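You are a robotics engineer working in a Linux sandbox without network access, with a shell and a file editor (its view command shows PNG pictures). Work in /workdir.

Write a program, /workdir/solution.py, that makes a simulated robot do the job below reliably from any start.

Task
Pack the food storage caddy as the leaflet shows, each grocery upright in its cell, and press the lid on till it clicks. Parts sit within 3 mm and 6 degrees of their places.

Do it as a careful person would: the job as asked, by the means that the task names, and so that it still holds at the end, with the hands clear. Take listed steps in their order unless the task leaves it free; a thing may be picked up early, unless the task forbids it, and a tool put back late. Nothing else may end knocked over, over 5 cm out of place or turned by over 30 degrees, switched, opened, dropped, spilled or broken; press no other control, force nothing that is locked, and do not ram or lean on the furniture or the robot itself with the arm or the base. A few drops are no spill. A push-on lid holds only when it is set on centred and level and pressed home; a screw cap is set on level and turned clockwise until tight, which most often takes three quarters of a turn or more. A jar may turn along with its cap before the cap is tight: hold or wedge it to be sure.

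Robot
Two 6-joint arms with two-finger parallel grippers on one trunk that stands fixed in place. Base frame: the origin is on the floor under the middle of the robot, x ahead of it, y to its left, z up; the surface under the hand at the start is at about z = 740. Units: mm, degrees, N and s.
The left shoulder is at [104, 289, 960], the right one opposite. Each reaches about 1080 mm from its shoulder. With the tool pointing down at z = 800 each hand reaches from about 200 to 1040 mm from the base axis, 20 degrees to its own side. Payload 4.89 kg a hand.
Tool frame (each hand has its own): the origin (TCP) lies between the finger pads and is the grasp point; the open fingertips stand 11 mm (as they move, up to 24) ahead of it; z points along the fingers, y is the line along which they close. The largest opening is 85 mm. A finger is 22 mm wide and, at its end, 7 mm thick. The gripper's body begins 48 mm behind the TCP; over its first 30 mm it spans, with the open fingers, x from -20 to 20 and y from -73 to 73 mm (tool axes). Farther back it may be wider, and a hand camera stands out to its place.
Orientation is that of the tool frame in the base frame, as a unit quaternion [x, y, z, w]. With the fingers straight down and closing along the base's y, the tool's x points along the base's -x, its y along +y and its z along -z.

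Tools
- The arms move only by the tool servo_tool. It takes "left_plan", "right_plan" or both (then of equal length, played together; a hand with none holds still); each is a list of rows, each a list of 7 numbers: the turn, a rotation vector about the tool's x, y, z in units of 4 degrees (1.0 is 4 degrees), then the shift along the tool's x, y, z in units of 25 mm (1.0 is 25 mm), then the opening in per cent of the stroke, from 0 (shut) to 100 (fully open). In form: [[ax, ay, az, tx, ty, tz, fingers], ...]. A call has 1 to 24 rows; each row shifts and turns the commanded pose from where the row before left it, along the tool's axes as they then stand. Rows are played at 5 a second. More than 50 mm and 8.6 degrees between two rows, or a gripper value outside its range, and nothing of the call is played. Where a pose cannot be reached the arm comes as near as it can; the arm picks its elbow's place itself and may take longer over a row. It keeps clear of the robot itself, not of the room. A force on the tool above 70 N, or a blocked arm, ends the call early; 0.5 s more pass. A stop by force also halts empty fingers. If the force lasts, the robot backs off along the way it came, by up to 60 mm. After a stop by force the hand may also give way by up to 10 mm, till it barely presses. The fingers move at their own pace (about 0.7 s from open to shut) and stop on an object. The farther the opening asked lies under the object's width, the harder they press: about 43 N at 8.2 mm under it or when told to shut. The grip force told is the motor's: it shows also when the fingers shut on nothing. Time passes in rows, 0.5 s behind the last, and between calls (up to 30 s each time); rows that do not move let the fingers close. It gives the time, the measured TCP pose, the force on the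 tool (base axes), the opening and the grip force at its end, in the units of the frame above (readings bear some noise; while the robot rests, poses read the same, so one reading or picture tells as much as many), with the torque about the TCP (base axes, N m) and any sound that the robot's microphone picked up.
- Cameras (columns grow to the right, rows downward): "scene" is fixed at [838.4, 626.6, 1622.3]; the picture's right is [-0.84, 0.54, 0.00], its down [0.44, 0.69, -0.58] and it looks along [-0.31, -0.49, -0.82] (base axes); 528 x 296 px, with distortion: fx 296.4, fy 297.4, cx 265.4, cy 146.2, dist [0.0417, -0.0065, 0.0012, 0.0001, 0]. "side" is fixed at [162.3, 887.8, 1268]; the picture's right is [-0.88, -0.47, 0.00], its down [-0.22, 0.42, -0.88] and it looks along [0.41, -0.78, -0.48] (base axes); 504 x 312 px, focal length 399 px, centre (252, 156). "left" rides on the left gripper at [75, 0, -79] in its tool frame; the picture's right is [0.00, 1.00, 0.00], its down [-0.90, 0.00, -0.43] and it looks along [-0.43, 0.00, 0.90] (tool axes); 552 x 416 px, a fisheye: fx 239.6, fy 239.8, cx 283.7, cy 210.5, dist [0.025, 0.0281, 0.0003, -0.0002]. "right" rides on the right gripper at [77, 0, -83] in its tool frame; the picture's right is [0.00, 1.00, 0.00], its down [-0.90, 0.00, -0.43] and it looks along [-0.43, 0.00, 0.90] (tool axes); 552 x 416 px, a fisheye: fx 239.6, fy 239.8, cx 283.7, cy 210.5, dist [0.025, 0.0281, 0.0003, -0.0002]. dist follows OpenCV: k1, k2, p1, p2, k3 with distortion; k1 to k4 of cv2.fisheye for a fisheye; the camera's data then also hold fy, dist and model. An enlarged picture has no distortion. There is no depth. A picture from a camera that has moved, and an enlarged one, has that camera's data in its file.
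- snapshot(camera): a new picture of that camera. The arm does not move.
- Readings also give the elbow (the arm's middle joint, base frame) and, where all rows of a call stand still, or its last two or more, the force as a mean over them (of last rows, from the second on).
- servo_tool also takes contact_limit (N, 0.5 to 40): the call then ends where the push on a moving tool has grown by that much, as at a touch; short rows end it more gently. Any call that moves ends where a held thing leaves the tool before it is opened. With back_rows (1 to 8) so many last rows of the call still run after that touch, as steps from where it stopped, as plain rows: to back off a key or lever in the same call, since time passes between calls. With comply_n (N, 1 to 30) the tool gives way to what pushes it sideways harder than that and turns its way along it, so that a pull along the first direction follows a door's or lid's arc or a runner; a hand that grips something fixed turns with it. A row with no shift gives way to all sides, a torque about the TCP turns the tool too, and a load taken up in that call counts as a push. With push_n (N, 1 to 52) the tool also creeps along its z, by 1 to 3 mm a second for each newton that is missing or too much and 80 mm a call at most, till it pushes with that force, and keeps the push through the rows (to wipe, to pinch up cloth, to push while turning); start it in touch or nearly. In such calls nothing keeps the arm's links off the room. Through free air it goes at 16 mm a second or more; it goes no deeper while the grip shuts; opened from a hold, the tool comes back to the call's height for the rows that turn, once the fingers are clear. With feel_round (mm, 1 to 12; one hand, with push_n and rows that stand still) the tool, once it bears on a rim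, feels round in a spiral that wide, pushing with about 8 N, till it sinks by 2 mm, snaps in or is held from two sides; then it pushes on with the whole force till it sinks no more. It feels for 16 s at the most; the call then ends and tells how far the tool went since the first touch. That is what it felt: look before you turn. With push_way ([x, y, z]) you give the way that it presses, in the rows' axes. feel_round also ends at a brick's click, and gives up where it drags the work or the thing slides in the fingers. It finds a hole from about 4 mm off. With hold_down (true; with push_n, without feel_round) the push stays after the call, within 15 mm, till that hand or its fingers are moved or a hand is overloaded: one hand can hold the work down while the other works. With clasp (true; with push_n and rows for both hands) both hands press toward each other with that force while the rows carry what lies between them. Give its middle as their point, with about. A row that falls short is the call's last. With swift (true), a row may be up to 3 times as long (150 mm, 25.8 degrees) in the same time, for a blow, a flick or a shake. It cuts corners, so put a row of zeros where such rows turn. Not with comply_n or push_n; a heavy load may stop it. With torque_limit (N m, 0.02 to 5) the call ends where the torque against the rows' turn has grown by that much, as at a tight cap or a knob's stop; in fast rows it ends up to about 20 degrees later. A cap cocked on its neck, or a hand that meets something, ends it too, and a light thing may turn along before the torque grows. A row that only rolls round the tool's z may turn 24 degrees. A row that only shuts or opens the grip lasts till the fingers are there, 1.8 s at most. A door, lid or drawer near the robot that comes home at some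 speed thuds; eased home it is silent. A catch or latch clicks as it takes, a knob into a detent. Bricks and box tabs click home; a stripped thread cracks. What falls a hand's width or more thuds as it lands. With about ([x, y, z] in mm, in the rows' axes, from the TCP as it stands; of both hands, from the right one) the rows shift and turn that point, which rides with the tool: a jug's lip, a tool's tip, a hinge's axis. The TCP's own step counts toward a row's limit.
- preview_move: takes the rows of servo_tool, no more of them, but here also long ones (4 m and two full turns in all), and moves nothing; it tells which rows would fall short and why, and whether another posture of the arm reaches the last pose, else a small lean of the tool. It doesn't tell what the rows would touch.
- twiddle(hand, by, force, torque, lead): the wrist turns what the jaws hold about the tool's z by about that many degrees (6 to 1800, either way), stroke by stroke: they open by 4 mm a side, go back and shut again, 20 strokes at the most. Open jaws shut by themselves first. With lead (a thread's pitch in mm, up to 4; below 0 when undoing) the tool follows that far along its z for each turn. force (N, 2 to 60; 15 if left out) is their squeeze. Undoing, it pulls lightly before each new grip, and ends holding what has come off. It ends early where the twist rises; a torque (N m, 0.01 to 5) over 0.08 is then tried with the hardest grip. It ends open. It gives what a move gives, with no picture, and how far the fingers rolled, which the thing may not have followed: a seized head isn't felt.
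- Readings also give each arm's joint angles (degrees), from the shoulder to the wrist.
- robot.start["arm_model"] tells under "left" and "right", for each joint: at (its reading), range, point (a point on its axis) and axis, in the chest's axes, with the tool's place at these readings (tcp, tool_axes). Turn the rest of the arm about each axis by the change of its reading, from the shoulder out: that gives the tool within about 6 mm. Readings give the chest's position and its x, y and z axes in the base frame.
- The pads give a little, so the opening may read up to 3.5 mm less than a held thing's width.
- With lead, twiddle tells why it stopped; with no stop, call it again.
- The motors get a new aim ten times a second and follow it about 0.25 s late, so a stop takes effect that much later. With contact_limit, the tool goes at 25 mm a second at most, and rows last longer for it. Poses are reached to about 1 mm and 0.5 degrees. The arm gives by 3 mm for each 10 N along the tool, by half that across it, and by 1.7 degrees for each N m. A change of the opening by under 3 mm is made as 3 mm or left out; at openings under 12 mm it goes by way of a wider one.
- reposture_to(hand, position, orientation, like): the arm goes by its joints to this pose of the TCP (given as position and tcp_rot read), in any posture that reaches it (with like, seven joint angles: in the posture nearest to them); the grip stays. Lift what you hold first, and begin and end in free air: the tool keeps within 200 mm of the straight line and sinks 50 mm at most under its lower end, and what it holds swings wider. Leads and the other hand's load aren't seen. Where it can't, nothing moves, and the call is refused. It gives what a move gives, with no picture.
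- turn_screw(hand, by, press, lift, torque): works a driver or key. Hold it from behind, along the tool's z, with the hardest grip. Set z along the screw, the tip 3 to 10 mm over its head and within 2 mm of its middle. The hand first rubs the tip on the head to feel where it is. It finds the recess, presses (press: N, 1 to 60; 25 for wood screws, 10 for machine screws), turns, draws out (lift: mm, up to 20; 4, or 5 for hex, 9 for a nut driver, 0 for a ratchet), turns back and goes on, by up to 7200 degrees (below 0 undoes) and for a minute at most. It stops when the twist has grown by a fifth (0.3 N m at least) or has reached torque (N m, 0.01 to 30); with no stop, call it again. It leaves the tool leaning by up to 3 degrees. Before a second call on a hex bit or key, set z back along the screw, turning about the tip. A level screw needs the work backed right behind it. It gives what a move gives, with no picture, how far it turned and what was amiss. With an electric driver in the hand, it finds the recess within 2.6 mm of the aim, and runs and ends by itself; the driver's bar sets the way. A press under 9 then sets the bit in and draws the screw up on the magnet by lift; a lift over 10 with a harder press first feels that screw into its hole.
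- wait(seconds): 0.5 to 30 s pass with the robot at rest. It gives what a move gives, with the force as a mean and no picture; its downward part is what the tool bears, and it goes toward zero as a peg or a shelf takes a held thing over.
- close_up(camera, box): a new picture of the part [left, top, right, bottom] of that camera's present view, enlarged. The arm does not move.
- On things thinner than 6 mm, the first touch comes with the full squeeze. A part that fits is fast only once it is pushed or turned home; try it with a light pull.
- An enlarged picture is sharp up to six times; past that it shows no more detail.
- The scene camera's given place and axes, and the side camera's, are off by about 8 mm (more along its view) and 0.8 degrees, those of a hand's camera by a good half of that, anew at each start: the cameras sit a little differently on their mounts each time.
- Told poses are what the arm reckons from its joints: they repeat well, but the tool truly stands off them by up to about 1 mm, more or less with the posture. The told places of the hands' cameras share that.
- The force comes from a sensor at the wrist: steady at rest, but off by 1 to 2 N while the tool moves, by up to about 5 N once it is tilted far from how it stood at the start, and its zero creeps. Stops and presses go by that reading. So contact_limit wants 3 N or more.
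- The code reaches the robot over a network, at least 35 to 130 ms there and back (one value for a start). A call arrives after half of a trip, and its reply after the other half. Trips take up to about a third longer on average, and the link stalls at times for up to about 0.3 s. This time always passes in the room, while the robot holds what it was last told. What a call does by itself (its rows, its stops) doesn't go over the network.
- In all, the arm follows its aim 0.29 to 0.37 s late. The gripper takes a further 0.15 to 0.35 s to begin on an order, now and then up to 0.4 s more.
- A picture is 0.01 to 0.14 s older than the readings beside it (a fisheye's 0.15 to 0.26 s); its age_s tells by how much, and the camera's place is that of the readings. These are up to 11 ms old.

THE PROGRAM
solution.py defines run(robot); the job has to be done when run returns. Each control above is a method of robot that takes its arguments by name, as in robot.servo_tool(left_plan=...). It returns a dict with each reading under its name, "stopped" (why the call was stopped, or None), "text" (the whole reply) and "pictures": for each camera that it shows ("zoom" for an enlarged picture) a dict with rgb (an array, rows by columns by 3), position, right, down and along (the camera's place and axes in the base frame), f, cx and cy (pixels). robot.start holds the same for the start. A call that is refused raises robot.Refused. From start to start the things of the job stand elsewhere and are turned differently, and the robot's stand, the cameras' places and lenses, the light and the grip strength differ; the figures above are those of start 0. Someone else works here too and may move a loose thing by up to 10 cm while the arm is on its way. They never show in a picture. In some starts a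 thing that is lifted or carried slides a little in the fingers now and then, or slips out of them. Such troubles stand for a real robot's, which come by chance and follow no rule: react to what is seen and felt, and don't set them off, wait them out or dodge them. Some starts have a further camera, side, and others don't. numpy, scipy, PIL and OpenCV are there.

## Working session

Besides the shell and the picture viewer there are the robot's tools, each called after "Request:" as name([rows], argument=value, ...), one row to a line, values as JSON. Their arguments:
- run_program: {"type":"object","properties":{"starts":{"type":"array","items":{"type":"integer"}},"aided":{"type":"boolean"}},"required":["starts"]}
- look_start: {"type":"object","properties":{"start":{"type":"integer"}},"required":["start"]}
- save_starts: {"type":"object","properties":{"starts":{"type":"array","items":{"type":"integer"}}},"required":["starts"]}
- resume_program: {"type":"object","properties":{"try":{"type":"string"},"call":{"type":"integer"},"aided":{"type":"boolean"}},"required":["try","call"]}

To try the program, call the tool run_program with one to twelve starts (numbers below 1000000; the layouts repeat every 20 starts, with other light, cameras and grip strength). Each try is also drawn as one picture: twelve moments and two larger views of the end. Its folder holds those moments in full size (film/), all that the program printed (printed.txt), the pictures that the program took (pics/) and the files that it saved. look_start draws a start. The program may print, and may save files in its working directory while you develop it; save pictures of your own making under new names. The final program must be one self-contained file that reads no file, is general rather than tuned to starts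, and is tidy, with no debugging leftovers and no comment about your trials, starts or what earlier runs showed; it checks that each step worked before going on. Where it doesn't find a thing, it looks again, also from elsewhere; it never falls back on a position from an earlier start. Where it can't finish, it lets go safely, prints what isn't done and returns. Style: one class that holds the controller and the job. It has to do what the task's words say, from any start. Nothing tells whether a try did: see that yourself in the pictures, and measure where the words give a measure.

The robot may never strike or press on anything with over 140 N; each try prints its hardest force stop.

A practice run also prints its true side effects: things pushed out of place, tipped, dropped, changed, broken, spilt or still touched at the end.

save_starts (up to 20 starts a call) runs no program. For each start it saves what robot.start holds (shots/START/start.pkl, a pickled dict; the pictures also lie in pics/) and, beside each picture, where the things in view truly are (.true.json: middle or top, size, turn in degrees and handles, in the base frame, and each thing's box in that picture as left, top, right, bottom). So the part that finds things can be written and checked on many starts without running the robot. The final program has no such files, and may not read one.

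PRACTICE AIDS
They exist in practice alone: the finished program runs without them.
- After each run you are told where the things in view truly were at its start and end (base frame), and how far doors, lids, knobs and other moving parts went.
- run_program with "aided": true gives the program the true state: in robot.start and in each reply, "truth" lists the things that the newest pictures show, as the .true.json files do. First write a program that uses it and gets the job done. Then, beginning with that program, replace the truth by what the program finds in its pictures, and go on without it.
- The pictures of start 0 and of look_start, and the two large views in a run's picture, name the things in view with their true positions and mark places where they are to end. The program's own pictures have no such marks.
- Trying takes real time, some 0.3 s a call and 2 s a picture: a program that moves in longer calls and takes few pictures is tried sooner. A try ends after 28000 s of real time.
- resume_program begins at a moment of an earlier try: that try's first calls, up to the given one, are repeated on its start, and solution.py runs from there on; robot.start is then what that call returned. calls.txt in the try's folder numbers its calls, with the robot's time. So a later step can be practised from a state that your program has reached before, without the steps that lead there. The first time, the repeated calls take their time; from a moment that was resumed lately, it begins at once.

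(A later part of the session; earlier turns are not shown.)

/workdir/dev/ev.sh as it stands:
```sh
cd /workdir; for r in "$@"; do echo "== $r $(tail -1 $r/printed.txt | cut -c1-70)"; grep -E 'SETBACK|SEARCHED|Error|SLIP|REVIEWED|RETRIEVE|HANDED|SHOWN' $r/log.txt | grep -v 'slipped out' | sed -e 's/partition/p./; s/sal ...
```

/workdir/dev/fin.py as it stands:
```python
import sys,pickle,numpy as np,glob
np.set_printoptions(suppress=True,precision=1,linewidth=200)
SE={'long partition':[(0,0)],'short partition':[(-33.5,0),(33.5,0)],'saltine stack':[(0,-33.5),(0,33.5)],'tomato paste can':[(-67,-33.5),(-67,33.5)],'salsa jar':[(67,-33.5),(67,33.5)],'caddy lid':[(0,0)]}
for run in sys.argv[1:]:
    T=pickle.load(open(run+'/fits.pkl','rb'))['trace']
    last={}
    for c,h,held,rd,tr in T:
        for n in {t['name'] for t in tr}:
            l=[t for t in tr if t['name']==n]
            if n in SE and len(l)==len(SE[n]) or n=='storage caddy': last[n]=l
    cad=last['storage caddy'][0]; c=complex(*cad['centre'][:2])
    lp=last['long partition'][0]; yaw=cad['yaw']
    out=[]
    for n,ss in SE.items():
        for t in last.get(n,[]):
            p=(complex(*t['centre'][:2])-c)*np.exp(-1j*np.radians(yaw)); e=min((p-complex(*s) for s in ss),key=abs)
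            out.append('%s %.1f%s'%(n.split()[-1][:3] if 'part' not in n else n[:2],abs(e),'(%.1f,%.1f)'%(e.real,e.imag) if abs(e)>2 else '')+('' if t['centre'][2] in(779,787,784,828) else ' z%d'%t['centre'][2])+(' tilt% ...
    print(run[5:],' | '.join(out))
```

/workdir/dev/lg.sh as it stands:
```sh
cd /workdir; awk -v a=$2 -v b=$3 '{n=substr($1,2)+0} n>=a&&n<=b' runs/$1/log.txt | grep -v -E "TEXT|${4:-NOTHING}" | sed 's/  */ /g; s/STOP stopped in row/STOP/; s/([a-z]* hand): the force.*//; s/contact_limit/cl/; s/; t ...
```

Request:
run_program(starts=[71,72,73,74,75,76], aided=true)

```text
start 71: the program ran to its end; ended at 1073 s after 695 calls; force stops 1, the hardest at 86 N; side effects: none; picture: runs/033_start71/film.png
truly, at the start (base frame, mm): storage caddy middle [536.0, -179.0, 770.0], turned 82.0 degrees; long partition middle [843.0, 113.0, 780.0], turned -86.0 degrees; short partition middle [808.0, 110.0, 780.0], turned -86.0 degrees; short partition middle [773.0, 108.0, 780.0], turned -86.0 degrees; tomato paste can middle [737.0, -65.0, 783.0], turned 47.0 degrees; tomato paste can middle [746.0, -314.0, 783.0], turned 14.0 degrees; saltine stack middle [744.0, -441.0, 783.0], turned 48.0 degrees; saltine stack middle [746.0, -204.0, 783.0], turned 172.0 degrees; salsa jar middle [582.0, -343.0, 780.0], turned -112.0 degrees; salsa jar middle [836.0, -453.0, 780.0], turned 7.0 degrees; caddy lid middle [528.0, 116.0, 777.0], turned -143.0 degrees; sardine tin middle [612.0, -535.0, 750.0], turned -2.0 degrees; yellow mailer left inner wall middle [464.0, -636.0, 741.0], turned to 0.0 degrees (shut 90.0, open 0.0); partition block middle [807.0, 110.0, 748.0], turned -86.0 degrees; yellow mailer left wall top middle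 [464.0, -670.0, 741.0], turned to 0.0 degrees (shut 90.0, open 0.0); medium sauce bottle middle [655.0, 343.0, 799.0], turned -115.0 degrees
truly, at the end (base frame, mm): storage caddy middle [535.0, -182.0, 770.0], turned 82.0 degrees; long partition middle [535.0, -182.0, 779.0], turned 82.0 degrees; short partition middle [539.0, -148.0, 779.0], turned 172.0 degrees; short partition middle [530.0, -215.0, 779.0], turned -8.0 degrees; tomato paste can middle [494.0, -244.0, 787.0], turned 84.0 degrees; tomato paste can middle [559.0, -254.0, 787.0], turned -39.0 degrees; saltine stack middle [502.0, -178.0, 787.0], turned 173.0 degrees; saltine stack middle [568.0, -187.0, 787.0], turned 172.0 degrees; salsa jar middle [511.0, -112.0, 784.0], turned -119.0 degrees; salsa jar middle [577.0, -121.0, 784.0], turned 44.0 degrees; caddy lid middle [535.0, -182.0, 828.0], turned -98.0 degrees; price ticket middle [582.0, 503.0, 770.0], turned -90.0 degrees; yellow mailer left inner wall middle [464.0, -636.0, 741.0], turned to 0.0 degrees (shut 90.0, open 0.0); hot sauce bottle middle [655.0, 507.0, 799.0], turned -45.0 degrees; yellow mailer left wall top middle [464.0, -670.0, 741.0], turned to 0.0 degrees (shut 90.0, open 0.0); price ticket middle [582.0, 425.0, 770.0], turned -90.0 degrees
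truly, parts that move: yellow mailer left inner wall turns from 90 (shut) to 0 (open) degrees: 0 at the start, 0 to 0 on the way, 0 at the end; yellow mailer left wall top turns from 90 (shut) to 0 (open) degrees: 0 at the start, 0 to 0 on the way, 0 at the end; yellow mailer left outer wall turns from 90 (shut) to 0 (open) degrees: 0 at the start, 0 to 0 on the way, 0 at the end; yellow mailer left front ear turns from 90 (shut) to 0 (open) degrees: -0 at the start, -0 to -0 on the way, -0 at the end; yellow mailer left lid wing turns from 90 (shut) to 0 (open) degrees: 0 at the start, 0 to 0 on the way, 0 at the end; yellow mailer left back ear turns from 90 (shut) to 0 (open) degrees: 0 at the start, 0 to 0 on the way, 0 at the end
Setback: the short partition slipped out of the fingers.
Looking for the short partition.
Setback: the saltine stack slipped out of the fingers.
Looking for the saltine stack.
Setback: the saltine stack does not sit in its place.
Setback: the saltine stack slipped out of the fingers.
Looking for the saltine stack.
Setback: the left hand did not get through (stopped in row 9 (left hand): the force on the tool changed by as much as was asked).
Setback: the left hand did not get through (stopped in row 1 (left hand): the force on the tool passed its limit at 86 N (the readings are from after the stop)).
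Setback: the saltine stack does not sit well in the fingers.
Looking for the saltine stack.
The caddy is packed and its lid has clicked.

start 72: the program ran to its end; ended at 1552 s after 941 calls; force stops 2, the hardest at 82 N; side effects: none; picture: runs/033_start72/film.png
truly, at the start (base frame, mm): storage caddy middle [740.0, 21.0, 770.0], turned -178.0 degrees; long partition middle [797.0, 220.0, 780.0], turned -100.0 degrees; short partition middle [763.0, 226.0, 780.0], turned -100.0 degrees; short partition middle [728.0, 232.0, 780.0], turned -100.0 degrees; tomato paste can middle [566.0, -217.0, 783.0], turned 74.0 degrees; tomato paste can middle [771.0, -160.0, 783.0], turned 2.0 degrees; saltine stack middle [664.0, -137.0, 783.0], turned 157.0 degrees; saltine stack middle [795.0, -305.0, 783.0], turned 13.0 degrees; salsa jar middle [561.0, 46.0, 780.0], turned 121.0 degrees; salsa jar middle [692.0, -276.0, 780.0], turned -16.0 degrees; caddy lid middle [531.0, 251.0, 777.0], turned -116.0 degrees; sardine tin middle [612.0, -385.0, 750.0], turned -2.0 degrees; medium sauce bottle middle [655.0, 493.0, 799.0], turned -115.0 degrees; price ticket middle [582.0, 497.0, 770.0], turned -90.0 degrees; hot sauce bottle middle [737.0, 493.0, 799.0], turned -105.0 degrees; mild sauce bottle middle [655.0, 575.0, 799.0], turned -55.0 degrees
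truly, at the end (base frame, mm): storage caddy middle [738.0, 21.0, 770.0], turned -178.0 degrees; long partition middle [738.0, 21.0, 779.0], turned -178.0 degrees; short partition middle [771.0, 23.0, 779.0], turned 92.0 degrees; short partition middle [704.0, 20.0, 779.0], turned -88.0 degrees; tomato paste can middle [803.0, 57.0, 787.0], turned 121.0 degrees; tomato paste can middle [805.0, -9.0, 787.0], turned -42.0 degrees; saltine stack middle [444.0, 39.0, 783.0], turned 180.0 degrees; saltine stack middle [737.0, 55.0, 787.0], turned -88.0 degrees; salsa jar middle [482.0, -83.0, 780.0], turned 152.0 degrees; salsa jar middle [669.0, 51.0, 784.0], turned -58.0 degrees; caddy lid middle [531.0, 251.0, 777.0], turned -116.0 degrees; price ticket middle [582.0, 575.0, 770.0], turned -90.0 degrees; yellow mailer left outer wall middle [464.0, -555.0, 741.0], turned to 0.0 degrees (shut 90.0, open 0.0); price ticket middle [582.0, 497.0, 770.0], turned -90.0 degrees; yellow mailer left wall top middle [464.0, -520.0, 741.0], turned to 0.0 degrees (shut 90.0, open 0.0); yellow mailer left inner wall middle [464.0, -486.0, 741.0], turned to 0.0 degrees (shut 90.0, open 0.0)
truly, parts that move: yellow mailer left outer wall turns from 90 (shut) to 0 (open) degrees: 0 at the start, 0 to 0 on the way, 0 at the end; yellow mailer left wall top turns from 90 (shut) to 0 (open) degrees: 0 at the start, 0 to 0 on the way, 0 at the end; yellow mailer left inner wall turns from 90 (shut) to 0 (open) degrees: 0 at the start, 0 to 0 on the way, 0 at the end; yellow mailer left front ear turns from 90 (shut) to 0 (open) degrees: -0 at the start, -0 to -0 on the way, -0 at the end; yellow mailer left back ear turns from 90 (shut) to 0 (open) degrees: 0 at the start, 0 to 0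 on the way, 0 at the end; yellow mailer left lid wing turns from 90 (shut) to 0 (open) degrees: 0 at the start, 0 to 0 on the way, 0 at the end
Setback: the short partition slipped out of the fingers.
Looking for the short partition.
Setback: the jar slipped out of the fingers.
Looking for the jar.
Setback: the saltine stack does not sit in its place.
Setback: the saltine stack could not be got at.
Setback: the saltine stack could not be got at.
Looking for the saltine stack.
Setback: the saltine stack could not be got at.
Looking for the saltine stack.
Setback: the saltine stack could not be got at.
Looking for the saltine stack.
Setback: the saltine stack does not sit well in the fingers.
Looking for the saltine stack.
Setback: the left hand did not get through (stopped in row 4 (left hand): the force on the tool changed by as much as was asked).
Setback: the left hand did not get through (stopped in row 5 (left hand): the force on the tool changed by as much as was asked).
Setback: the left hand did not get through (stopped in row 5 (left hand): the force on the tool changed by as much as was asked).
Setback: the left hand did not get through (stopped in row 1 (left hand): the force on the tool passed its limit at 82 N (the readings are from after the stop)).
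Setback: the left hand did not get through (stopped in row 1 (left hand): the force on the tool passed its limit at 76 N (the readings are from after the stop)).
Looking for the saltine stack.
Setback: the right hand did not get through (stopped in row 4 (right hand): the force on the tool changed by as much as was asked).
Setback: the left hand did not get through (stopped in row 5 (left hand): the force on the tool changed by as much as was asked).
Setback: the left hand did not get through (stopped in row 4 (left hand): the force on the tool changed by as much as was asked).
Setback: the left hand did not get through (stopped in row 4 (left hand): the force on the tool changed by as much as was asked).
Setback: the left hand did not get through (stopped in row 4 (left hand): the force on the tool changed by as much as was asked).
Stopped: the saltine stack could not be put in its place. Not done: saltine stack, saltine stack, jar, lid.

start 73: the program ran to its end; ended at 620 s after 426 calls; force stops 0; side effects: none; picture: runs/033_start73/film.png
truly, at the start (base frame, mm): storage caddy middle [519.0, 12.0, 770.0], turned 174.0 degrees; long partition middle [727.0, 264.0, 780.0], turned -85.0 degrees; short partition middle [692.0, 261.0, 780.0], turned -85.0 degrees; short partition middle [657.0, 258.0, 780.0], turned -85.0 degrees; tomato paste can middle [376.0, -231.0, 783.0], turned -76.0 degrees; tomato paste can middle [563.0, -191.0, 783.0], turned -150.0 degrees; saltine stack middle [692.0, -238.0, 783.0], turned 118.0 degrees; saltine stack middle [698.0, -62.0, 783.0], turned 165.0 degrees; salsa jar middle [698.0, 23.0, 780.0], turned 147.0 degrees; salsa jar middle [454.0, -156.0, 780.0], turned 100.0 degrees; caddy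 lid middle [392.0, 234.0, 777.0], turned -98.0 degrees; partition block middle [690.0, 261.0, 748.0], turned -85.0 degrees; hot sauce bottle middle [637.0, 443.0, 799.0], turned -105.0 degrees; mild sauce bottle middle [719.0, 443.0, 799.0], turned -80.0 degrees; medium sauce bottle middle [555.0, 443.0, 799.0], turned -115.0 degrees; medium sauce bottle middle [637.0, 525.0, 799.0], turned -30.0 degrees
truly, at the end (base frame, mm): storage caddy middle [519.0, 13.0, 770.0], turned 174.0 degrees; long partition middle [520.0, 13.0, 779.0], turned -6.0 degrees; short partition middle [553.0, 9.0, 779.0], turned 84.0 degrees; short partition middle [486.0, 17.0, 779.0], turned 84.0 degrees; tomato paste can middle [589.0, 38.0, 787.0], turned -38.0 degrees; tomato paste can middle [582.0, -28.0, 787.0], turned -24.0 degrees; saltine stack middle [523.0, 46.0, 787.0], turned 173.0 degrees; saltine stack middle [516.0, -21.0, 787.0], turned 173.0 degrees; salsa jar middle [450.0, -14.0, 784.0], turned -174.0 degrees; salsa jar middle [457.0, 53.0, 784.0], turned 47.0 degrees; caddy lid middle [519.0, 13.0, 828.0], turned 174.0 degrees; mild sauce bottle middle [555.0, 525.0, 799.0], turned -55.0 degrees; hot sauce bottle middle [555.0, 607.0, 799.0], turned -45.0 degrees; price ticket middle [482.0, 525.0, 770.0], turned -90.0 degrees; price ticket middle [482.0, 603.0, 770.0], turned -90.0 degrees; medium sauce bottle middle [555.0, 443.0, 799.0], turned -115.0 degrees
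truly, parts that move: yellow mailer left back ear turns from 90 (shut) to 0 (open) degrees: 0 at the start, 0 to 0 on the way, 0 at the end; yellow mailer left wall top turns from 90 (shut) to 0 (open) degrees: 0 at the start, 0 to 0 on the way, 0 at the end; yellow mailer left inner wall turns from 90 (shut) to 0 (open) degrees: 0 at the start, 0 to 0 on the way, 0 at the end; yellow mailer left outer wall turns from 90 (shut) to 0 (open) degrees: 0 at the start, 0 to 0 on the way, 0 at the end
Setback: the can does not sit in its place.
The caddy is packed and its lid has clicked.

start 74: the program ran to its end; ended at 1169 s after 691 calls; force stops 0; side effects: none; picture: runs/033_start74/film.png
truly, at the start (base frame, mm): storage caddy middle [551.0, -45.0, 770.0], turned -91.0 degrees; long partition middle [761.0, 96.0, 780.0], turned -86.0 degrees; short partition middle [726.0, 94.0, 780.0], turned -86.0 degrees; short partition middle [691.0, 92.0, 780.0], turned -86.0 degrees; tomato paste can middle [397.0, -19.0, 783.0], turned 3.0 degrees; tomato paste can middle [446.0, -201.0, 783.0], turned 7.0 degrees; saltine stack middle [333.0, -210.0, 783.0], turned -121.0 degrees; saltine stack middle [406.0, -109.0, 783.0], turned -44.0 degrees; salsa jar middle [687.0, -100.0, 780.0], turned 73.0 degrees; salsa jar middle [763.0, -316.0, 780.0], turned -59.0 degrees; caddy lid middle [520.0, 227.0, 777.0], turned -88.0 degrees; mild sauce bottle middle [719.0, 393.0, 799.0], turned -80.0 degrees; hot sauce bottle middle [637.0, 393.0, 799.0], turned -105.0 degrees; medium sauce bottle middle [555.0, 393.0, 799.0], turned -115.0 degrees; hot sauce bottle middle [719.0, 475.0, 799.0], turned -15.0 degrees; medium sauce bottle middle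 [637.0, 475.0, 799.0], turned -30.0 degrees
truly, at the end (base frame, mm): storage caddy middle [551.0, -44.0, 770.0], turned -90.0 degrees; long partition middle [551.0, -44.0, 779.0], turned 90.0 degrees; short partition middle [552.0, -11.0, 779.0], turned 180.0 degrees; short partition middle [551.0, -78.0, 779.0], turned 0.0 degrees; tomato paste can middle [519.0, 22.0, 787.0], turned -76.0 degrees; tomato paste can middle [585.0, 23.0, 787.0], turned 52.0 degrees; saltine stack middle [584.0, -44.0, 787.0], turned 180.0 degrees; saltine stack middle [516.0, -49.0, 787.0], turned -87.0 degrees; salsa jar middle [517.0, -111.0, 784.0], turned 118.0 degrees; salsa jar middle [584.0, -111.0, 784.0], turned -104.0 degrees; caddy lid middle [551.0, -44.0, 828.0], turned -90.0 degrees; hot sauce bottle middle [555.0, 557.0, 799.0], turned -45.0 degrees; price ticket middle [482.0, 553.0, 770.0], turned -90.0 degrees; mild sauce bottle middle [555.0, 475.0, 799.0], turned -55.0 degrees; price ticket middle [482.0, 475.0, 770.0], turned -90.0 degrees; mild sauce bottle middle [637.0, 557.0, 799.0], turned -140.0 degrees
truly, parts that move: yellow mailer left inner wall turns from 90 (shut) to 0 (open) degrees: 0 at the start, 0 to 0 on the way, 0 at the end; yellow mailer left back ear turns from 90 (shut) to 0 (open) degrees: 0 at the start, 0 to 0 on the way, 0 at the end; yellow mailer left wall top turns from 90 (shut) to 0 (open) degrees: 0 at the start, 0 to 0 on the way, 0 at the end; yellow mailer left outer wall turns from 90 (shut) to 0 (open) degrees: 0 at the start, 0 to 0 on the way, 0 at the end; yellow mailer left lid wing turns from 90 (shut) to 0 (open) degrees: 0 at the start, 0 to 0 on the way, 0 at the end
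Setback: the short partition slipped out of the fingers.
Looking for the short partition.
Setback: the short partition could not be got at.
Looking for the short partition.
Setback: the short partition had to be drawn clear.
Looking for the short partition.
Setback: the saltine stack slipped out of the fingers.
Looking for the saltine stack.
Setback: the saltine stack slipped out of the fingers.
Looking for the saltine stack.
Setback: the can slipped out of the fingers.
Looking for the can.
Setback: the lid slipped out of the fingers.
Looking for the lid.
The caddy is packed and its lid has clicked.

start 75: the program ran to its end; ended at 1099 s after 604 calls; force stops 0; side effects: none; picture: runs/033_start75/film.png
truly, at the start (base frame, mm): storage caddy middle [777.0, 123.0, 770.0], turned 176.0 degrees; long partition middle [910.0, 332.0, 780.0], turned -87.0 degrees; short partition middle [875.0, 330.0, 780.0], turned -87.0 degrees; short partition middle [841.0, 328.0, 780.0], turned -87.0 degrees; tomato paste can middle [721.0, -203.0, 783.0], turned 23.0 degrees; tomato paste can middle [830.0, -190.0, 783.0], turned 14.0 degrees; saltine stack middle [524.0, 70.0, 783.0], turned -43.0 degrees; saltine stack middle [588.0, -133.0, 783.0], turned -77.0 degrees; salsa jar middle [801.0, -44.0, 780.0], turned -95.0 degrees; salsa jar middle [829.0, -303.0, 780.0], turned 107.0 degrees; caddy lid middle [610.0, 315.0, 777.0], turned -165.0 degrees; medium sauce bottle middle [705.0, 493.0, 799.0], turned -115.0 degrees; price ticket middle [632.0, 497.0, 770.0], turned -90.0 degrees; hot sauce bottle middle [787.0, 493.0, 799.0], turned -105.0 degrees; mild sauce bottle middle [705.0, 575.0, 799.0], turned -55.0 degrees; price ticket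 middle [632.0, 575.0, 770.0], turned -90.0 degrees
truly, at the end (base frame, mm): storage caddy middle [758.0, 109.0, 770.0], turned -171.0 degrees; long partition middle [451.0, -54.0, 775.0], turned 0.0 degrees; short partition middle [417.0, -54.0, 775.0], turned -89.0 degrees; short partition middle [484.0, -54.0, 775.0], turned -90.0 degrees; tomato paste can middle [822.0, 79.0, 787.0], turned 110.0 degrees; tomato paste can middle [830.0, -190.0, 783.0], turned 14.0 degrees; saltine stack middle [446.0, -80.0, 783.0], turned 90.0 degrees; saltine stack middle [677.0, -20.0, 783.0], turned 90.0 degrees; salsa jar middle [801.0, -44.0, 780.0], turned -95.0 degrees; salsa jar middle [829.0, -303.0, 780.0], turned 107.0 degrees; caddy lid middle [610.0, 315.0, 777.0], turned -165.0 degrees; yellow mailer left front ear middle [422.0, -563.0, 741.0], turned to -0.0 degrees (shut 90.0, open 0.0); yellow mailer left outer wall middle [514.0, -555.0, 741.0], turned to 0.0 degrees (shut 90.0, open 0.0); yellow mailer left wall top middle [514.0, -520.0, 741.0], turned to 0.0 degrees (shut 90.0, open 0.0); yellow mailer left inner wall middle [514.0, -486.0, 741.0], turned to 0.0 degrees (shut 90.0, open 0.0); price ticket middle [632.0, 575.0, 770.0], turned -90.0 degrees
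truly, parts that move: yellow mailer left front ear turns from 90 (shut) to 0 (open) degrees: -0 at the start, -0 to -0 on the way, -0 at the end; yellow mailer left outer wall turns from 90 (shut) to 0 (open) degrees: 0 at the start, 0 to 0 on the way, 0 at the end; yellow mailer left wall top turns from 90 (shut) to 0 (open) degrees: 0 at the start, 0 to 0 on the way, 0 at the end; yellow mailer left inner wall turns from 90 (shut) to 0 (open) degrees: 0 at the start, 0 to 0 on the way, 0 at the end; yellow mailer front wall turns from 90 (shut) to 0 (open) degrees: 0 at the start, 0 to 0 on the way, 0 at the end
Setback: the short partition slipped out of the fingers.
Looking for the short partition.
Setback: the short partition could not be got at.
Looking for the short partition.
Setback: the short partition had to be drawn clear.
Looking for the short partition.
Setback: the short partition is left for the other hand.
Looking for the short partition.
Setback: the short partition slipped out of the fingers.
Looking for the short partition.
Setback: the can slipped out of the fingers.
Looking for the can.
Setback: the can could not be passed to the other hand.
Looking for the caddy.
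Stopped: the caddy cannot be found. Not done: saltine stack, saltine stack, can, can, jar, jar, lid.

start 76: the program ran to its end; ended at 1353 s after 800 calls; force stops 0; side effects: none; picture: runs/033_start76/film.png
truly, at the start (base frame, mm): storage caddy middle [543.0, 1.0, 770.0], turned -82.0 degrees; long partition middle [762.0, 328.0, 780.0], turned -91.0 degrees; short partition middle [727.0, 329.0, 780.0], turned -91.0 degrees; short partition middle [692.0, 330.0, 780.0], turned -91.0 degrees; tomato paste can middle [489.0, -168.0, 783.0], turned -71.0 degrees; tomato paste can middle [627.0, -185.0, 783.0], turned 45.0 degrees; saltine stack middle [719.0, -220.0, 783.0], turned -110.0 degrees; saltine stack middle [714.0, -90.0, 783.0], turned 1.0 degrees; salsa jar middle [823.0, -223.0, 780.0], turned 167.0 degrees; salsa jar middle [377.0, -173.0, 780.0], turned 117.0 degrees; caddy lid middle [431.0, 290.0, 777.0], turned 149.0 degrees; sardine tin middle [512.0, -385.0, 750.0], turned -2.0 degrees; partition block middle [726.0, 329.0, 748.0], turned -91.0 degrees; hot sauce bottle middle [637.0, 493.0, 799.0], turned -105.0 degrees; medium sauce bottle middle [555.0, 493.0, 799.0], turned -115.0 degrees; leaflet middle [894.0, 65.0, 873.0], turned -91.0 degrees
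truly, at the end (base frame, mm): storage caddy middle [539.0, 2.0, 770.0], turned -84.0 degrees; long partition middle [540.0, 3.0, 779.0], turned -84.0 degrees; short partition middle [536.0, 36.0, 779.0], turned 6.0 degrees; short partition middle [543.0, -31.0, 779.0], turned -174.0 degrees; tomato paste can middle [568.0, 71.0, 787.0], turned -64.0 degrees; tomato paste can middle [500.0, 64.0, 787.0], turned 5.0 degrees; saltine stack middle [573.0, 6.0, 787.0], turned -83.0 degrees; saltine stack middle [513.0, -7.0, 787.0], turned 4.0 degrees; salsa jar middle [513.0, -67.0, 784.0], turned 25.0 degrees; salsa jar middle [579.0, -61.0, 784.0], turned 77.0 degrees; caddy lid middle [539.0, 2.0, 828.0], turned -84.0 degrees; mild sauce bottle middle [555.0, 575.0, 799.0], turned -55.0 degrees; price ticket middle [482.0, 575.0, 770.0], turned -90.0 degrees; medium sauce bottle middle [555.0, 493.0, 799.0], turned -115.0 degrees; price ticket middle [482.0, 497.0, 770.0], turned -90.0 degrees; hot sauce bottle middle [555.0, 657.0, 799.0], turned -45.0 degrees
truly, parts that move: yellow mailer left back ear turns from 90 (shut) to 0 (open) degrees: 0 at the start, 0 to 0 on the way, 0 at the end; yellow mailer left outer wall turns from 90 (shut) to 0 (open) degrees: 0 at the start, 0 to 0 on the way, 0 at the end; yellow mailer left wall top turns from 90 (shut) to 0 (open) degrees: 0 at the start, 0 to 0 on the way, 0 at the end; yellow mailer left lid wing turns from 90 (shut) to 0 (open) degrees: 0 at the start, 0 to 0 on the way, 0 at the end; yellow mailer left inner wall turns from 90 (shut) to 0 (open) degrees: 0 at the start, 0 to 0 on the way, 0 at the end
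Setback: the long partition slipped out of the fingers.
Looking for the long partition.
Setback: the long partition leans.
Setback: the short partition slipped out of the fingers.
Looking for the short partition.
Setback: the short partition was not caught by the fingers.
Looking for the short partition.
Setback: the short partition was not caught by the fingers.
Looking for the short partition.
Setback: the short partition had to be drawn clear.
Looking for the short partition.
Setback: the short partition slipped out of the fingers.
Looking for the short partition.
Setback: the can slipped out of the fingers.
Looking for the can.
Setback: the can slipped out of the fingers.
Looking for the can.
Setback: the jar slipped out of the fingers.
Looking for the jar.
Setback: the left hand did not get through (stopped in row 13 (left hand): the force on the tool changed by as much as was asked).
Setback: the left hand did not get through (stopped in row 13 (left hand): the force on the tool changed by as much as was asked).
Setback: the left hand did not get through (stopped in row 13 (left hand): the force on the tool changed by as much as was asked).
Setback: the lid slipped out of the fingers.
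Looking for the lid.
The caddy is packed and its lid has clicked.
```

```bash
cd /workdir; python dev/fin.py runs/033* | cut -c1-200; for r in 74 76; do echo == $r; grep -E "SLIP offset|RESULT salt|REVIEW|FIT [0-9]+ saltine stack  " runs/033_start$r/log.txt | tail -12 | sed 's/  */ /g' | cut -c1-150; done
```

```text
033_start71 lo 0.0 | sh 1.1 | sh 0.4 tilt1 | sta 0.7 | sta 0.4 | can 1.5 | can 1.0 | jar 1.0 | jar 0.8 | lid 0.0
033_start72 lo 0.0 | sh 1.0 | sh 0.5 tilt1 | sta 293.2(293.2,5.3) z783 | sta 0.5 | can 0.8 | can 1.6 | jar 202.1(192.5,61.5) z780 | jar 1.4 | lid 309.4(198.8,-237.1) z777
033_start73 lo 1.0 | sh 0.8 | sh 0.6 | sta 0.6 | sta 0.8 | can 1.3 | can 0.7 | jar 1.3 | jar 1.2 | lid 0.0
033_start74 lo 0.0 | sh 1.1 | sh 0.5 | sta 0.5 | sta 5.2(5.0,-1.5) | can 1.8 | can 0.5 | jar 0.5 | jar 0.5 | lid 0.0
033_start75 lo 347.6(328.7,113.0) z775 | sh 346.0(328.8,107.6) z775 | sh 288.0(262.6,118.1) z775 | sta 353.5(337.7,104.4) z783 | sta 129.0(100.2,81.2) z783 | can 10.5(8.5,6.1) | can 276.4(42.7,273.1) 
033_start76 lo 1.4 | sh 0.8 | sh 0.6 | sta 0.8 | sta 9.2(6.2,6.7) | can 2.9(1.4,2.6) | can 1.7 | jar 1.2 | jar 0.3 | lid 0.0
== 74
[343] RESULT saltine stack [ 0.06 -0.15 -0.11] [ 0.03 0.04 -0.08]
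[347] FIT 40 saltine stack sup 0.99 d [1. 0.4 0. ] [ 0. 0. -1.3] at [ 333.1 -210.1 740. ] true-est(tool) [0.1 0.1 0. ] yaw 0.3 tilt 0
[349] FIT 41 saltine stack sup 1.00 d [ 0.1 0.1 -0.1] [ 0. -0. 0.1] at [ 333.2 -210.1 739.9] true-est(tool) [ 0.3 -0. -0.1] yaw 0.2 tilt 0
[405] FIT 42 saltine stack sup 0.98 d [-3.4 0.3 -0.6] [ 0.1 2. -0.2] at [478.7 -27.8 976.1] true-est(tool) [-0.7 -0.6 0.1] yaw -0.4 tilt 45
[431] FIT 48 saltine stack sup 1.00 d [-0.9 0.3 0.2] [-0. -0. 0.] at [583.4 -43.2 744.5] true-est(tool) [-0.6 0.2 0.5] yaw 0.3 tilt 0
[431] RESULT saltine stack [-0.89 0.35 0.24] [-0.01 -0.04 0.01]
[591] REVIEW
[614] FIT 111 saltine stack sup 0.99 d [ 0.2 0. -0.3] [ 0. 0. -0.2] at [518.1 -43.6 743.7] true-est(tool) [ 0. -0.4 -0.3] yaw -0.5 tilt 0
[614] RESULT saltine stack [ 0.17 0.01 -0.27] [ 0. -0.01 -0.15]
[619] FIT 114 saltine stack sup 0.99 d [-0.6 0.8 -0.1] [-0. -0. 0.2] at [583.7 -43.5 744. ] true-est(tool) [-0.3 -0.5 0. ] yaw 0.3 tilt 0
[619] RESULT saltine stack [-0.65 0.77 -0.14] [0.03 0. 0.19]
[619] REVIEWED
== 76
[636] FIT 119 saltine stack sup 0.93 d [ 0.9 -0.5 0.3] [ 0. -0. 0.6] at [506.2 -2.5 744.5] true-est(tool) [-0.7 -0.5 0.5] yaw 0.1 tilt 0
[636] RESULT saltine stack [ 0.93 -0.54 0.21] [-0. -0. 0.44]
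[641] FIT 121 saltine stack sup 0.94 d [-0. -0.8 0.3] [ 0. -0. 0.3] at [572.2 4.4 744.4] true-est(tool) [ 0.3 -0.3 0.4] yaw 0.5 tilt 0
[641] FIT 122 saltine stack sup 0.94 d [ 0.1 -0.7 0.3] [ 0.1 -0.1 0.4] at [572.3 4.5 744.4] true-est(tool) [ 0.3 -0.4 0.4] yaw 0.3 tilt 0
[641] RESULT saltine stack [-0.04 -0.76 0.29] [-0.02 0.03 0.28]
[641] REVIEWED
[702] REVIEW
[725] FIT 161 saltine stack sup 0.98 d [ 1. -0.3 0.1] [-0. 0. 0.5] at [506.8 -2.5 743.4] true-est(tool) [-0.2 -0.5 -0.6] yaw 0.4 tilt 0
[725] RESULT saltine stack [ 1.01 -0.3 0.1 ] [-0.01 -0.03 0.52]
[730] FIT 164 saltine stack sup 0.98 d [ 0.2 -0.3 0.4] [-0. -0. 0.4] at [572.1 4.4 743.6] true-est(tool) [ 0.2 -0.4 -0.4] yaw 0.5 tilt 0
[730] RESULT saltine stack [ 0.18 -0.27 0.37] [ 0.01 -0.02 0.39]
[730] REVIEWED
```

```bash
cd /workdir; sh dev/lg.sh 033_start74 619 700 | grep -E "SLIP|MOVED|SEARCHED|RETRIEVE|short|SETBACK|REVIEW" | cut -c1-140; echo; sh dev/lg.sh 033_start76 690 810 | grep -E "SLIP|MOVED|SEARCHED|RETRIEVE|short |SETBACK|REVIEW" | cut -c1-140; echo; sh dev/ev.sh runs/033_start75 | tail -12;  sh dev/lg.sh 033_start75 400 560 | grep -E "MOVED" | cut -c1-140 | head -12
```

```text
[619] REVIEWED
[631] SLIP lid
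[632] MOVED saltine stack [516. -49. 787.] yaw -87.0 tilt 0 nearest before 5 tool at [536.4 90.8 944.4]
[633] SETBACK the lid slipped out of the fingers
[634] MOVED caddy lid [501. 51. 814.] yaw 31.0 tilt 39 nearest before 181 tool at [543.3 23.9 944.5]
[661] SEARCHED lid fallen [501. 50. 815.] tilt 40 err [-0. 1. -1.] true tilt 39
[661] RETRIEVE lid cost 3.1 left tilt 40 roll -129 grip [-0. 0. 80.] [ 0. -0. -1.] gape 33 skew 0 tight 0.0
[685] short 1.8469935206494483

[696] short -1.001375034284024
[702] REVIEW
[730] REVIEWED
[741] SLIP lid
[742] MOVED saltine stack [512. -8. 787.] yaw 4.0 tilt 0 nearest before 5 tool at [429.6 290.7 943.3]
[743] SETBACK the lid slipped out of the fingers
[744] MOVED caddy lid [479. 139. 819.] yaw 126.0 tilt 25 nearest before 164 tool at [507.6 83.6 943.2]
[771] SEARCHED lid fallen [478. 139. 819.] tilt 24 err [ 1. 0. -0.] true tilt 25
[771] RETRIEVE lid cost 0.5 right tilt 9 roll 80 grip [-6. 0. 79.] [ 0.26 0. -0.97] gape 33 skew 0 tight 0.0
[793] MOVED long p. [539. 2. 779.] yaw -84.0 tilt 0 nearest before 5 tool at [537.7 8.3 874.7]
[793] short 0.1994929203092397

[345] HANDED [ 479. -1. 1008.] tilt 49 err [ 1. 3. -3.] true tilt 49
[399] SLIP offset salt [-7. -7. 0.]
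[439] SLIP can
[469] SEARCHED can fallen [844. 77. 815.] tilt 38 err [-0. 1. -1.] true tilt 40
[469] RETRIEVE can cost 19.8 right tilt 39 roll 142 grip [ 8. 0. 22.] [-0.97 0. -0.26] gape 72 skew 0 tight 10.9
[469] RETRIEVE salt cost 2.4 left tilt 0 roll -83 grip [ 0. -0. 93.] [ 0. 0. -1.] gape 68.5 skew 0 tight 1.1
[481] SETBACK (made room)
[481] RETRIEVE can cost 19.8 right tilt 39 roll 142 grip [ 8. 0. 22.] [-0.97 0. -0.26] gape 72 skew 0 tight 10.9
[481] RETRIEVE salt cost 1.3 left tilt 0 roll 12 grip [ 0. -0. 83.] [ 0. -0. -1.] gape 68.5 skew 0 tight 1.6
[495] SETBACK (made room)
[495] RETRIEVE can cost 16.5 right tilt 39 roll -18 grip [ 8. -0. 22.] [-0.97 -0. -0.26] gape 72 skew 0 tight 10.6
[522] SETBACK the can could not be passed to the other hand
[440] MOVED saltine stack [760. 88. 787.] yaw 87.0 tilt 0 nearest before 13 tool at [ 717. -202.5 946.4]
[442] MOVED tomato paste can [844. 78. 814.] yaw 108.0 tilt 40 nearest before 270 tool at [832.2 138.4 946.8]
[478] MOVED saltine stack [677. -20. 786.] yaw 91.0 tilt 1 nearest before 136 tool at [679.7 -20.8 868.3]
[487] MOVED tomato paste can [842. 70. 813.] yaw 108.0 tilt 44 nearest before 8 tool at [773.4 85.6 825.8]
[488] MOVED long p. [767. 111. 803.] yaw -4.0 tilt 0 nearest before 24 tool at [773.5 85.5 826.4]
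[488] MOVED short p. [734. 113. 802.] yaw -93.0 tilt 0 nearest before 22 tool at [773.5 85.5 826.4]
[488] MOVED short p. [800. 108. 802.] yaw -94.0 tilt 3 nearest before 23 tool at [773.5 85.5 826.4]
[488] MOVED tomato paste can [846. 67. 819.] yaw 101.0 tilt 61 nearest before 8 tool at [773.5 85.5 826.4]
[489] MOVED long p. [766. 111. 929.] yaw -4.0 tilt 1 nearest before 126 tool at [773. 85.9 850.4]
[489] MOVED short p. [732. 113. 929.] yaw -94.0 tilt 1 nearest before 127 tool at [773. 85.9 850.4]
[489] MOVED short p. [800. 108. 928.] yaw -107.0 tilt 1 nearest before 68 tool at [773. 85.9 850.4]
[489] MOVED tomato paste can [819. 72. 787.] yaw 113.0 tilt 0 nearest before 35 tool at [773. 85.9 850.4]
```

```bash
cd /workdir; n=$(grep -m1 "passed its limit" runs/033_start71/log.txt | sed 's/\].*//; s/\[//'); sh dev/lg.sh 033_start71 $((n-22)) $((n+4)) | grep -v "FIT.*caddy" | cut -c1-150; echo; sh dev/ev.sh runs/033_start72 | tail -32 | cut -c1-120
```

```text
[503] mv l [ 570.9 -184.4 833. ] yaw -12.2 {'cl': 5} e [1.3 0.2 0.6] [-0. -0.1 0.1] F [-0.2, -0.1, 0.4] w 59.2 0.1 t 798.1 
[504] mv l [ 570.7 -184.4 827. ] yaw -12.2 {'cl': 4} e [1. 0.1 1.2] [-0. -0.1 0.1] F [-0.2, -0.6, 0.7] w 59.2 0.1 t 799.8 
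[505] MOVED saltine stack [ 566. -183. 787.] yaw 168.0 tilt 0 nearest before 5 tool at [ 569.6 -184.1 825.9]
[505] mv l [ 570.7 -184.4 827. ] yaw -12.2 {'opening': 39.5} e [1. 0.1 1. ] [-0. -0.1 0.1] F [-0.6, -0.8, 1.3] w 49.1 23.9 t 801.6 
[506] mv l [ 571.8 -184.3 852. ] yaw -12.2 {'cl': 25} e [1.3 0.4 0.4] [-0. -0.1 0.1] F [-0.3, 0.5, -0.6] w 49.1 24.4 t 803.9 
[507] mv l [ 571.8 -184.3 977. ] yaw -12.2 e [1. 0.4 1.1] [0. 0. 0.1] F [-1.0, -0.1, -0.8] w 49.1 23.9 t 805.9 
[508] mv l [ 573.2 -186.7 947.2] yaw -7.8 e [0.5 1. 1.1] [-0.5 0. 0.2] F [-1.4, 0.3, -0.3] w 49.1 24.1 t 807.4 
[509] FIT 117 saltine stack HELD sup 0.77 d [-2.3 0.4 2.9] [-0. 0. 0.1] at [ 565. -183.6 866.9] true-est(tool) [3.7 0.3 2. ] yaw 0.0 tilt 13
[511] mv l [ 575.4 -187.8 919.4] yaw -7.5 e [0.6 0.5 1.4] [-0.1 -0. 0.2] F [-1.3, 0.3, -0.8] w 49.1 24.1 t 809.9 
[512] FIT 120 saltine stack HELD sup 0.73 d [-0.3 0.1 0.5] [ 0. -0.1 0.1] at [ 566.5 -185.6 839.4] true-est(tool) [3.1 0.2 2.2] yaw 0.4 tilt 13
[514] mv l [ 575.6 -187.8 918.9] yaw -7.6 e [0.4 0.9 1.1] [-0.2 0.1 0. ] F [-1.0, 0.1, -0.1] w 49.1 24.2 t 812.0 
[515] mv l [ 575.6 -187.8 842.9] yaw -7.6 {'cl': 5} e [ 12.6 0.5 -44.4] [-0.1 -0.1 0.1] F [-0.9, 0.8, 0.2] w 48.8 24.0 t 814.2 STOP 9 
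[515] SETBACK the left hand did not get through (stopped in row 9 
[516] mv l [ 575.1 -187.2 943.9] yaw -7.6 e [-0.2 -0.7 -0.1] [-0.1 0.1 -0. ] F [-0.9, 0.4, -1.1] w 48.8 23.8 t 815.5 
[517] mv l [ 575.6 -187.8 943.9] yaw -7.6 e [-0.5 0.1 -0.2] [-0.2 0.1 0. ] F [-1.1, 0.3, -0.3] w 48.8 24.0 t 816.7 
[518] FIT 123 saltine stack HELD sup 0.69 d [-0.5 0.1 1. ] [ 0. -0.2 0. ] at [ 567.8 -185.9 866. ] true-est(tool) [ 3. -0.5 2.9] yaw -0.6 tilt 13
[520] mv l [ 576.3 -188.3 917.9] yaw -7.6 e [-0.4 -0.4 -0.6] [0.2 0.3 0. ] F [-0.6, -0.4, 0.6] w 48.8 24.0 t 819.2 
[521] FIT 126 saltine stack HELD sup 0.64 d [ 0.1 -0.2 -0.1] [ 0. -0.1 -0. ] at [ 567.8 -187.4 840.4] true-est(tool) [ 2.3 -0.1 3.1] yaw -0.6 tilt 13
[521] FIT 127 saltine stack HELD sup 0.40 d [-1.9 -0.4 -9.4] [ 0.5 -11. 0.2] at [ 565.7 -187.3 831.1] true-est(tool) [-4.9 0.5 -9.3] yaw -0.8 tilt 13
[522] mv l [ 576.3 -188.3 942.9] yaw -7.6 e [-0.1 0.5 -0.5] [0.2 0.3 0. ] F [-1.3, 0.5, -0.7] w 48.8 24.0 t 820.9 
[523] mv l [648.8 -0.6 942.9] yaw -0.2 e [-0.4 0.1 -0.7] [-0.2 -0.1 0.2] F [-0.5, 0.2, -0.1] w 48.8 23.8 t 822.6 
[524] mv l [648.8 -0.6 852.9] yaw -0.2 e [ 2.7 -1.1 -21.8] [ 0.1 -0.4 0.4] F [-5.1, -1.6, 46.7] w 51.7 26.2 t 823.6 
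[525] mv l [648.8 -0.6 852.9] yaw -0.2 e [ 0.8 -1.5 -20.6] [ 0.9 -0.5 0.5] F [-2.3, 0.6, 4.3] w 54.0 25.4 t 824.6 STOP 1 
[525] SETBACK the left hand did not get through (stopped in row 1 
[526] mv l [653.4 -2.1 942.9] yaw -0.5 e [-0.2 0.1 -0.6] [-0.3 0. -0.2] F [-0.4, 0.7, -0.9] w 54.0 25.1 t 825.9 
[527] mv l [ 576.3 -188.3 942.9] yaw -7.6 e [-0.4 -0.5 1.1] [-0.2 -0.2 -0. ] F [-0.8, 0.7, -0.4] w 54.0 24.7 t 827.9 
[528] FIT 128 saltine stack HELD sup 0.36 d [ 3.5 -0. 18.1] [-0. -0. -0.] at [ 571.4 -187.3 882. ] true-est(tool) [12.9 1. -3.8] yaw -0.6 tilt 2
[528] FIT 129 saltine stack HELD sup 0.24 d [0.9 0.1 5.2] [-0.1 -3.2 0.3] at [ 568.7 -186.8 869. ] true-est(tool) [ 11.4 0.8 -17.7] yaw -0.8 tilt 2
[529] mv l [648.8 -0.6 942.9] yaw -0.2 e [-0.5 -0.2 -0.1] [-0.2 0.1 -0. ] F [-0.9, 0.2, -0.3] w 54.0 24.8 t 830.6 

[494] SEARCHED salt fallen [734. -5. 786.] tilt 3 err [-1. -1. 1.] true tilt 0
[494] RETRIEVE salt cost 6.6 left tilt 3 roll 26 grip [ 0. -0. 83.] [ 0. 0. -1.] gape 68.5 skew 0 tight 0.6
[498] SETBACK the salt could not be got at
[535] SEARCHED salt fallen [736. -5. 787.] tilt 6 err [-3. -1. -0.] true tilt 0
[535] RETRIEVE salt cost 12.9 left tilt 6 roll 26 grip [ 0. 0. 83.] [ 0. -0. -1.] gape 68.5 skew 0 tight 0.7
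[539] SETBACK the salt could not be got at
[576] SEARCHED salt fallen [736. -5. 787.] tilt 7 err [-3. -1. -0.] true tilt 0
[576] RETRIEVE salt cost 14.7 left tilt 16 roll 109 grip [ 5. -0. 82.] [-0.26 0. -0.97] gape 58.5 skew 0 tight 13.1
[576] RETRIEVE jar cost 1.5 left tilt 0 roll 58 grip [-0. 0. 83.] [ 0. 0. -1.] gape 59 skew 0 tight 1.8
[589] SETBACK (made room)
[589] RETRIEVE salt cost 2.8 left tilt 7 roll 114 grip [-0. 0. 93.] [ 0. 0. -1.] gape 68.5 skew 0 tight 0.9
[605] SETBACK the salt does not sit well in the fingers
[641] SEARCHED salt fallen [482. -82. 864.] tilt 1 err [-0. -0. -1.] true tilt 0
[641] RETRIEVE salt cost -0.2 left tilt 1 roll 128 grip [ 0. 0. 83.] [ 0. -0. -1.] gape 68.5 skew 0 tight 0.0
[657] SETBACK the left hand did not get through (stopped in row 4 (left hand): the force on the tool changed by as much 
[666] SETBACK the left hand did not get through (stopped in row 5 (left hand): the force on the tool changed by as much 
[675] SETBACK the left hand did not get through (stopped in row 5 (left hand): the force on the tool changed by as much 
[679] SETBACK the left hand did not get through (stopped in row 1 (left hand): the force on the tool passed its limit at
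[682] SETBACK the left hand did not get through (stopped in row 1 (left hand): the force on the tool passed its limit at
[702] REVIEWED
[739] SEARCHED salt fallen [587. -87. 765.] tilt 90 err [-0. 0. -1.] true tilt 90
[739] RETRIEVE salt cost 2.3 left tilt 2 roll -135 grip [ 9. 0. 20.] [-1. -0. -0.] gape 68.5 skew 0 tight 0.0
[761] HANDED [ 479. 0. 1009.] tilt 41 err [ 0. -0. 1.] true tilt 45
[770] SETBACK the right hand did not get through (stopped in row 4 (right hand): the force on the tool changed by as muc
[794] REVIEWED
[812] SETBACK the left hand did not get through (stopped in row 5 (left hand): the force on the tool changed by as much 
[834] REVIEWED
[852] SETBACK the left hand did not get through (stopped in row 4 (left hand): the force on the tool changed by as much 
[874] REVIEWED
[892] SETBACK the left hand did not get through (stopped in row 4 (left hand): the force on the tool changed by as much 
[914] REVIEWED
[932] SETBACK the left hand did not get through (stopped in row 4 (left hand): the force on the tool changed by as much 
```

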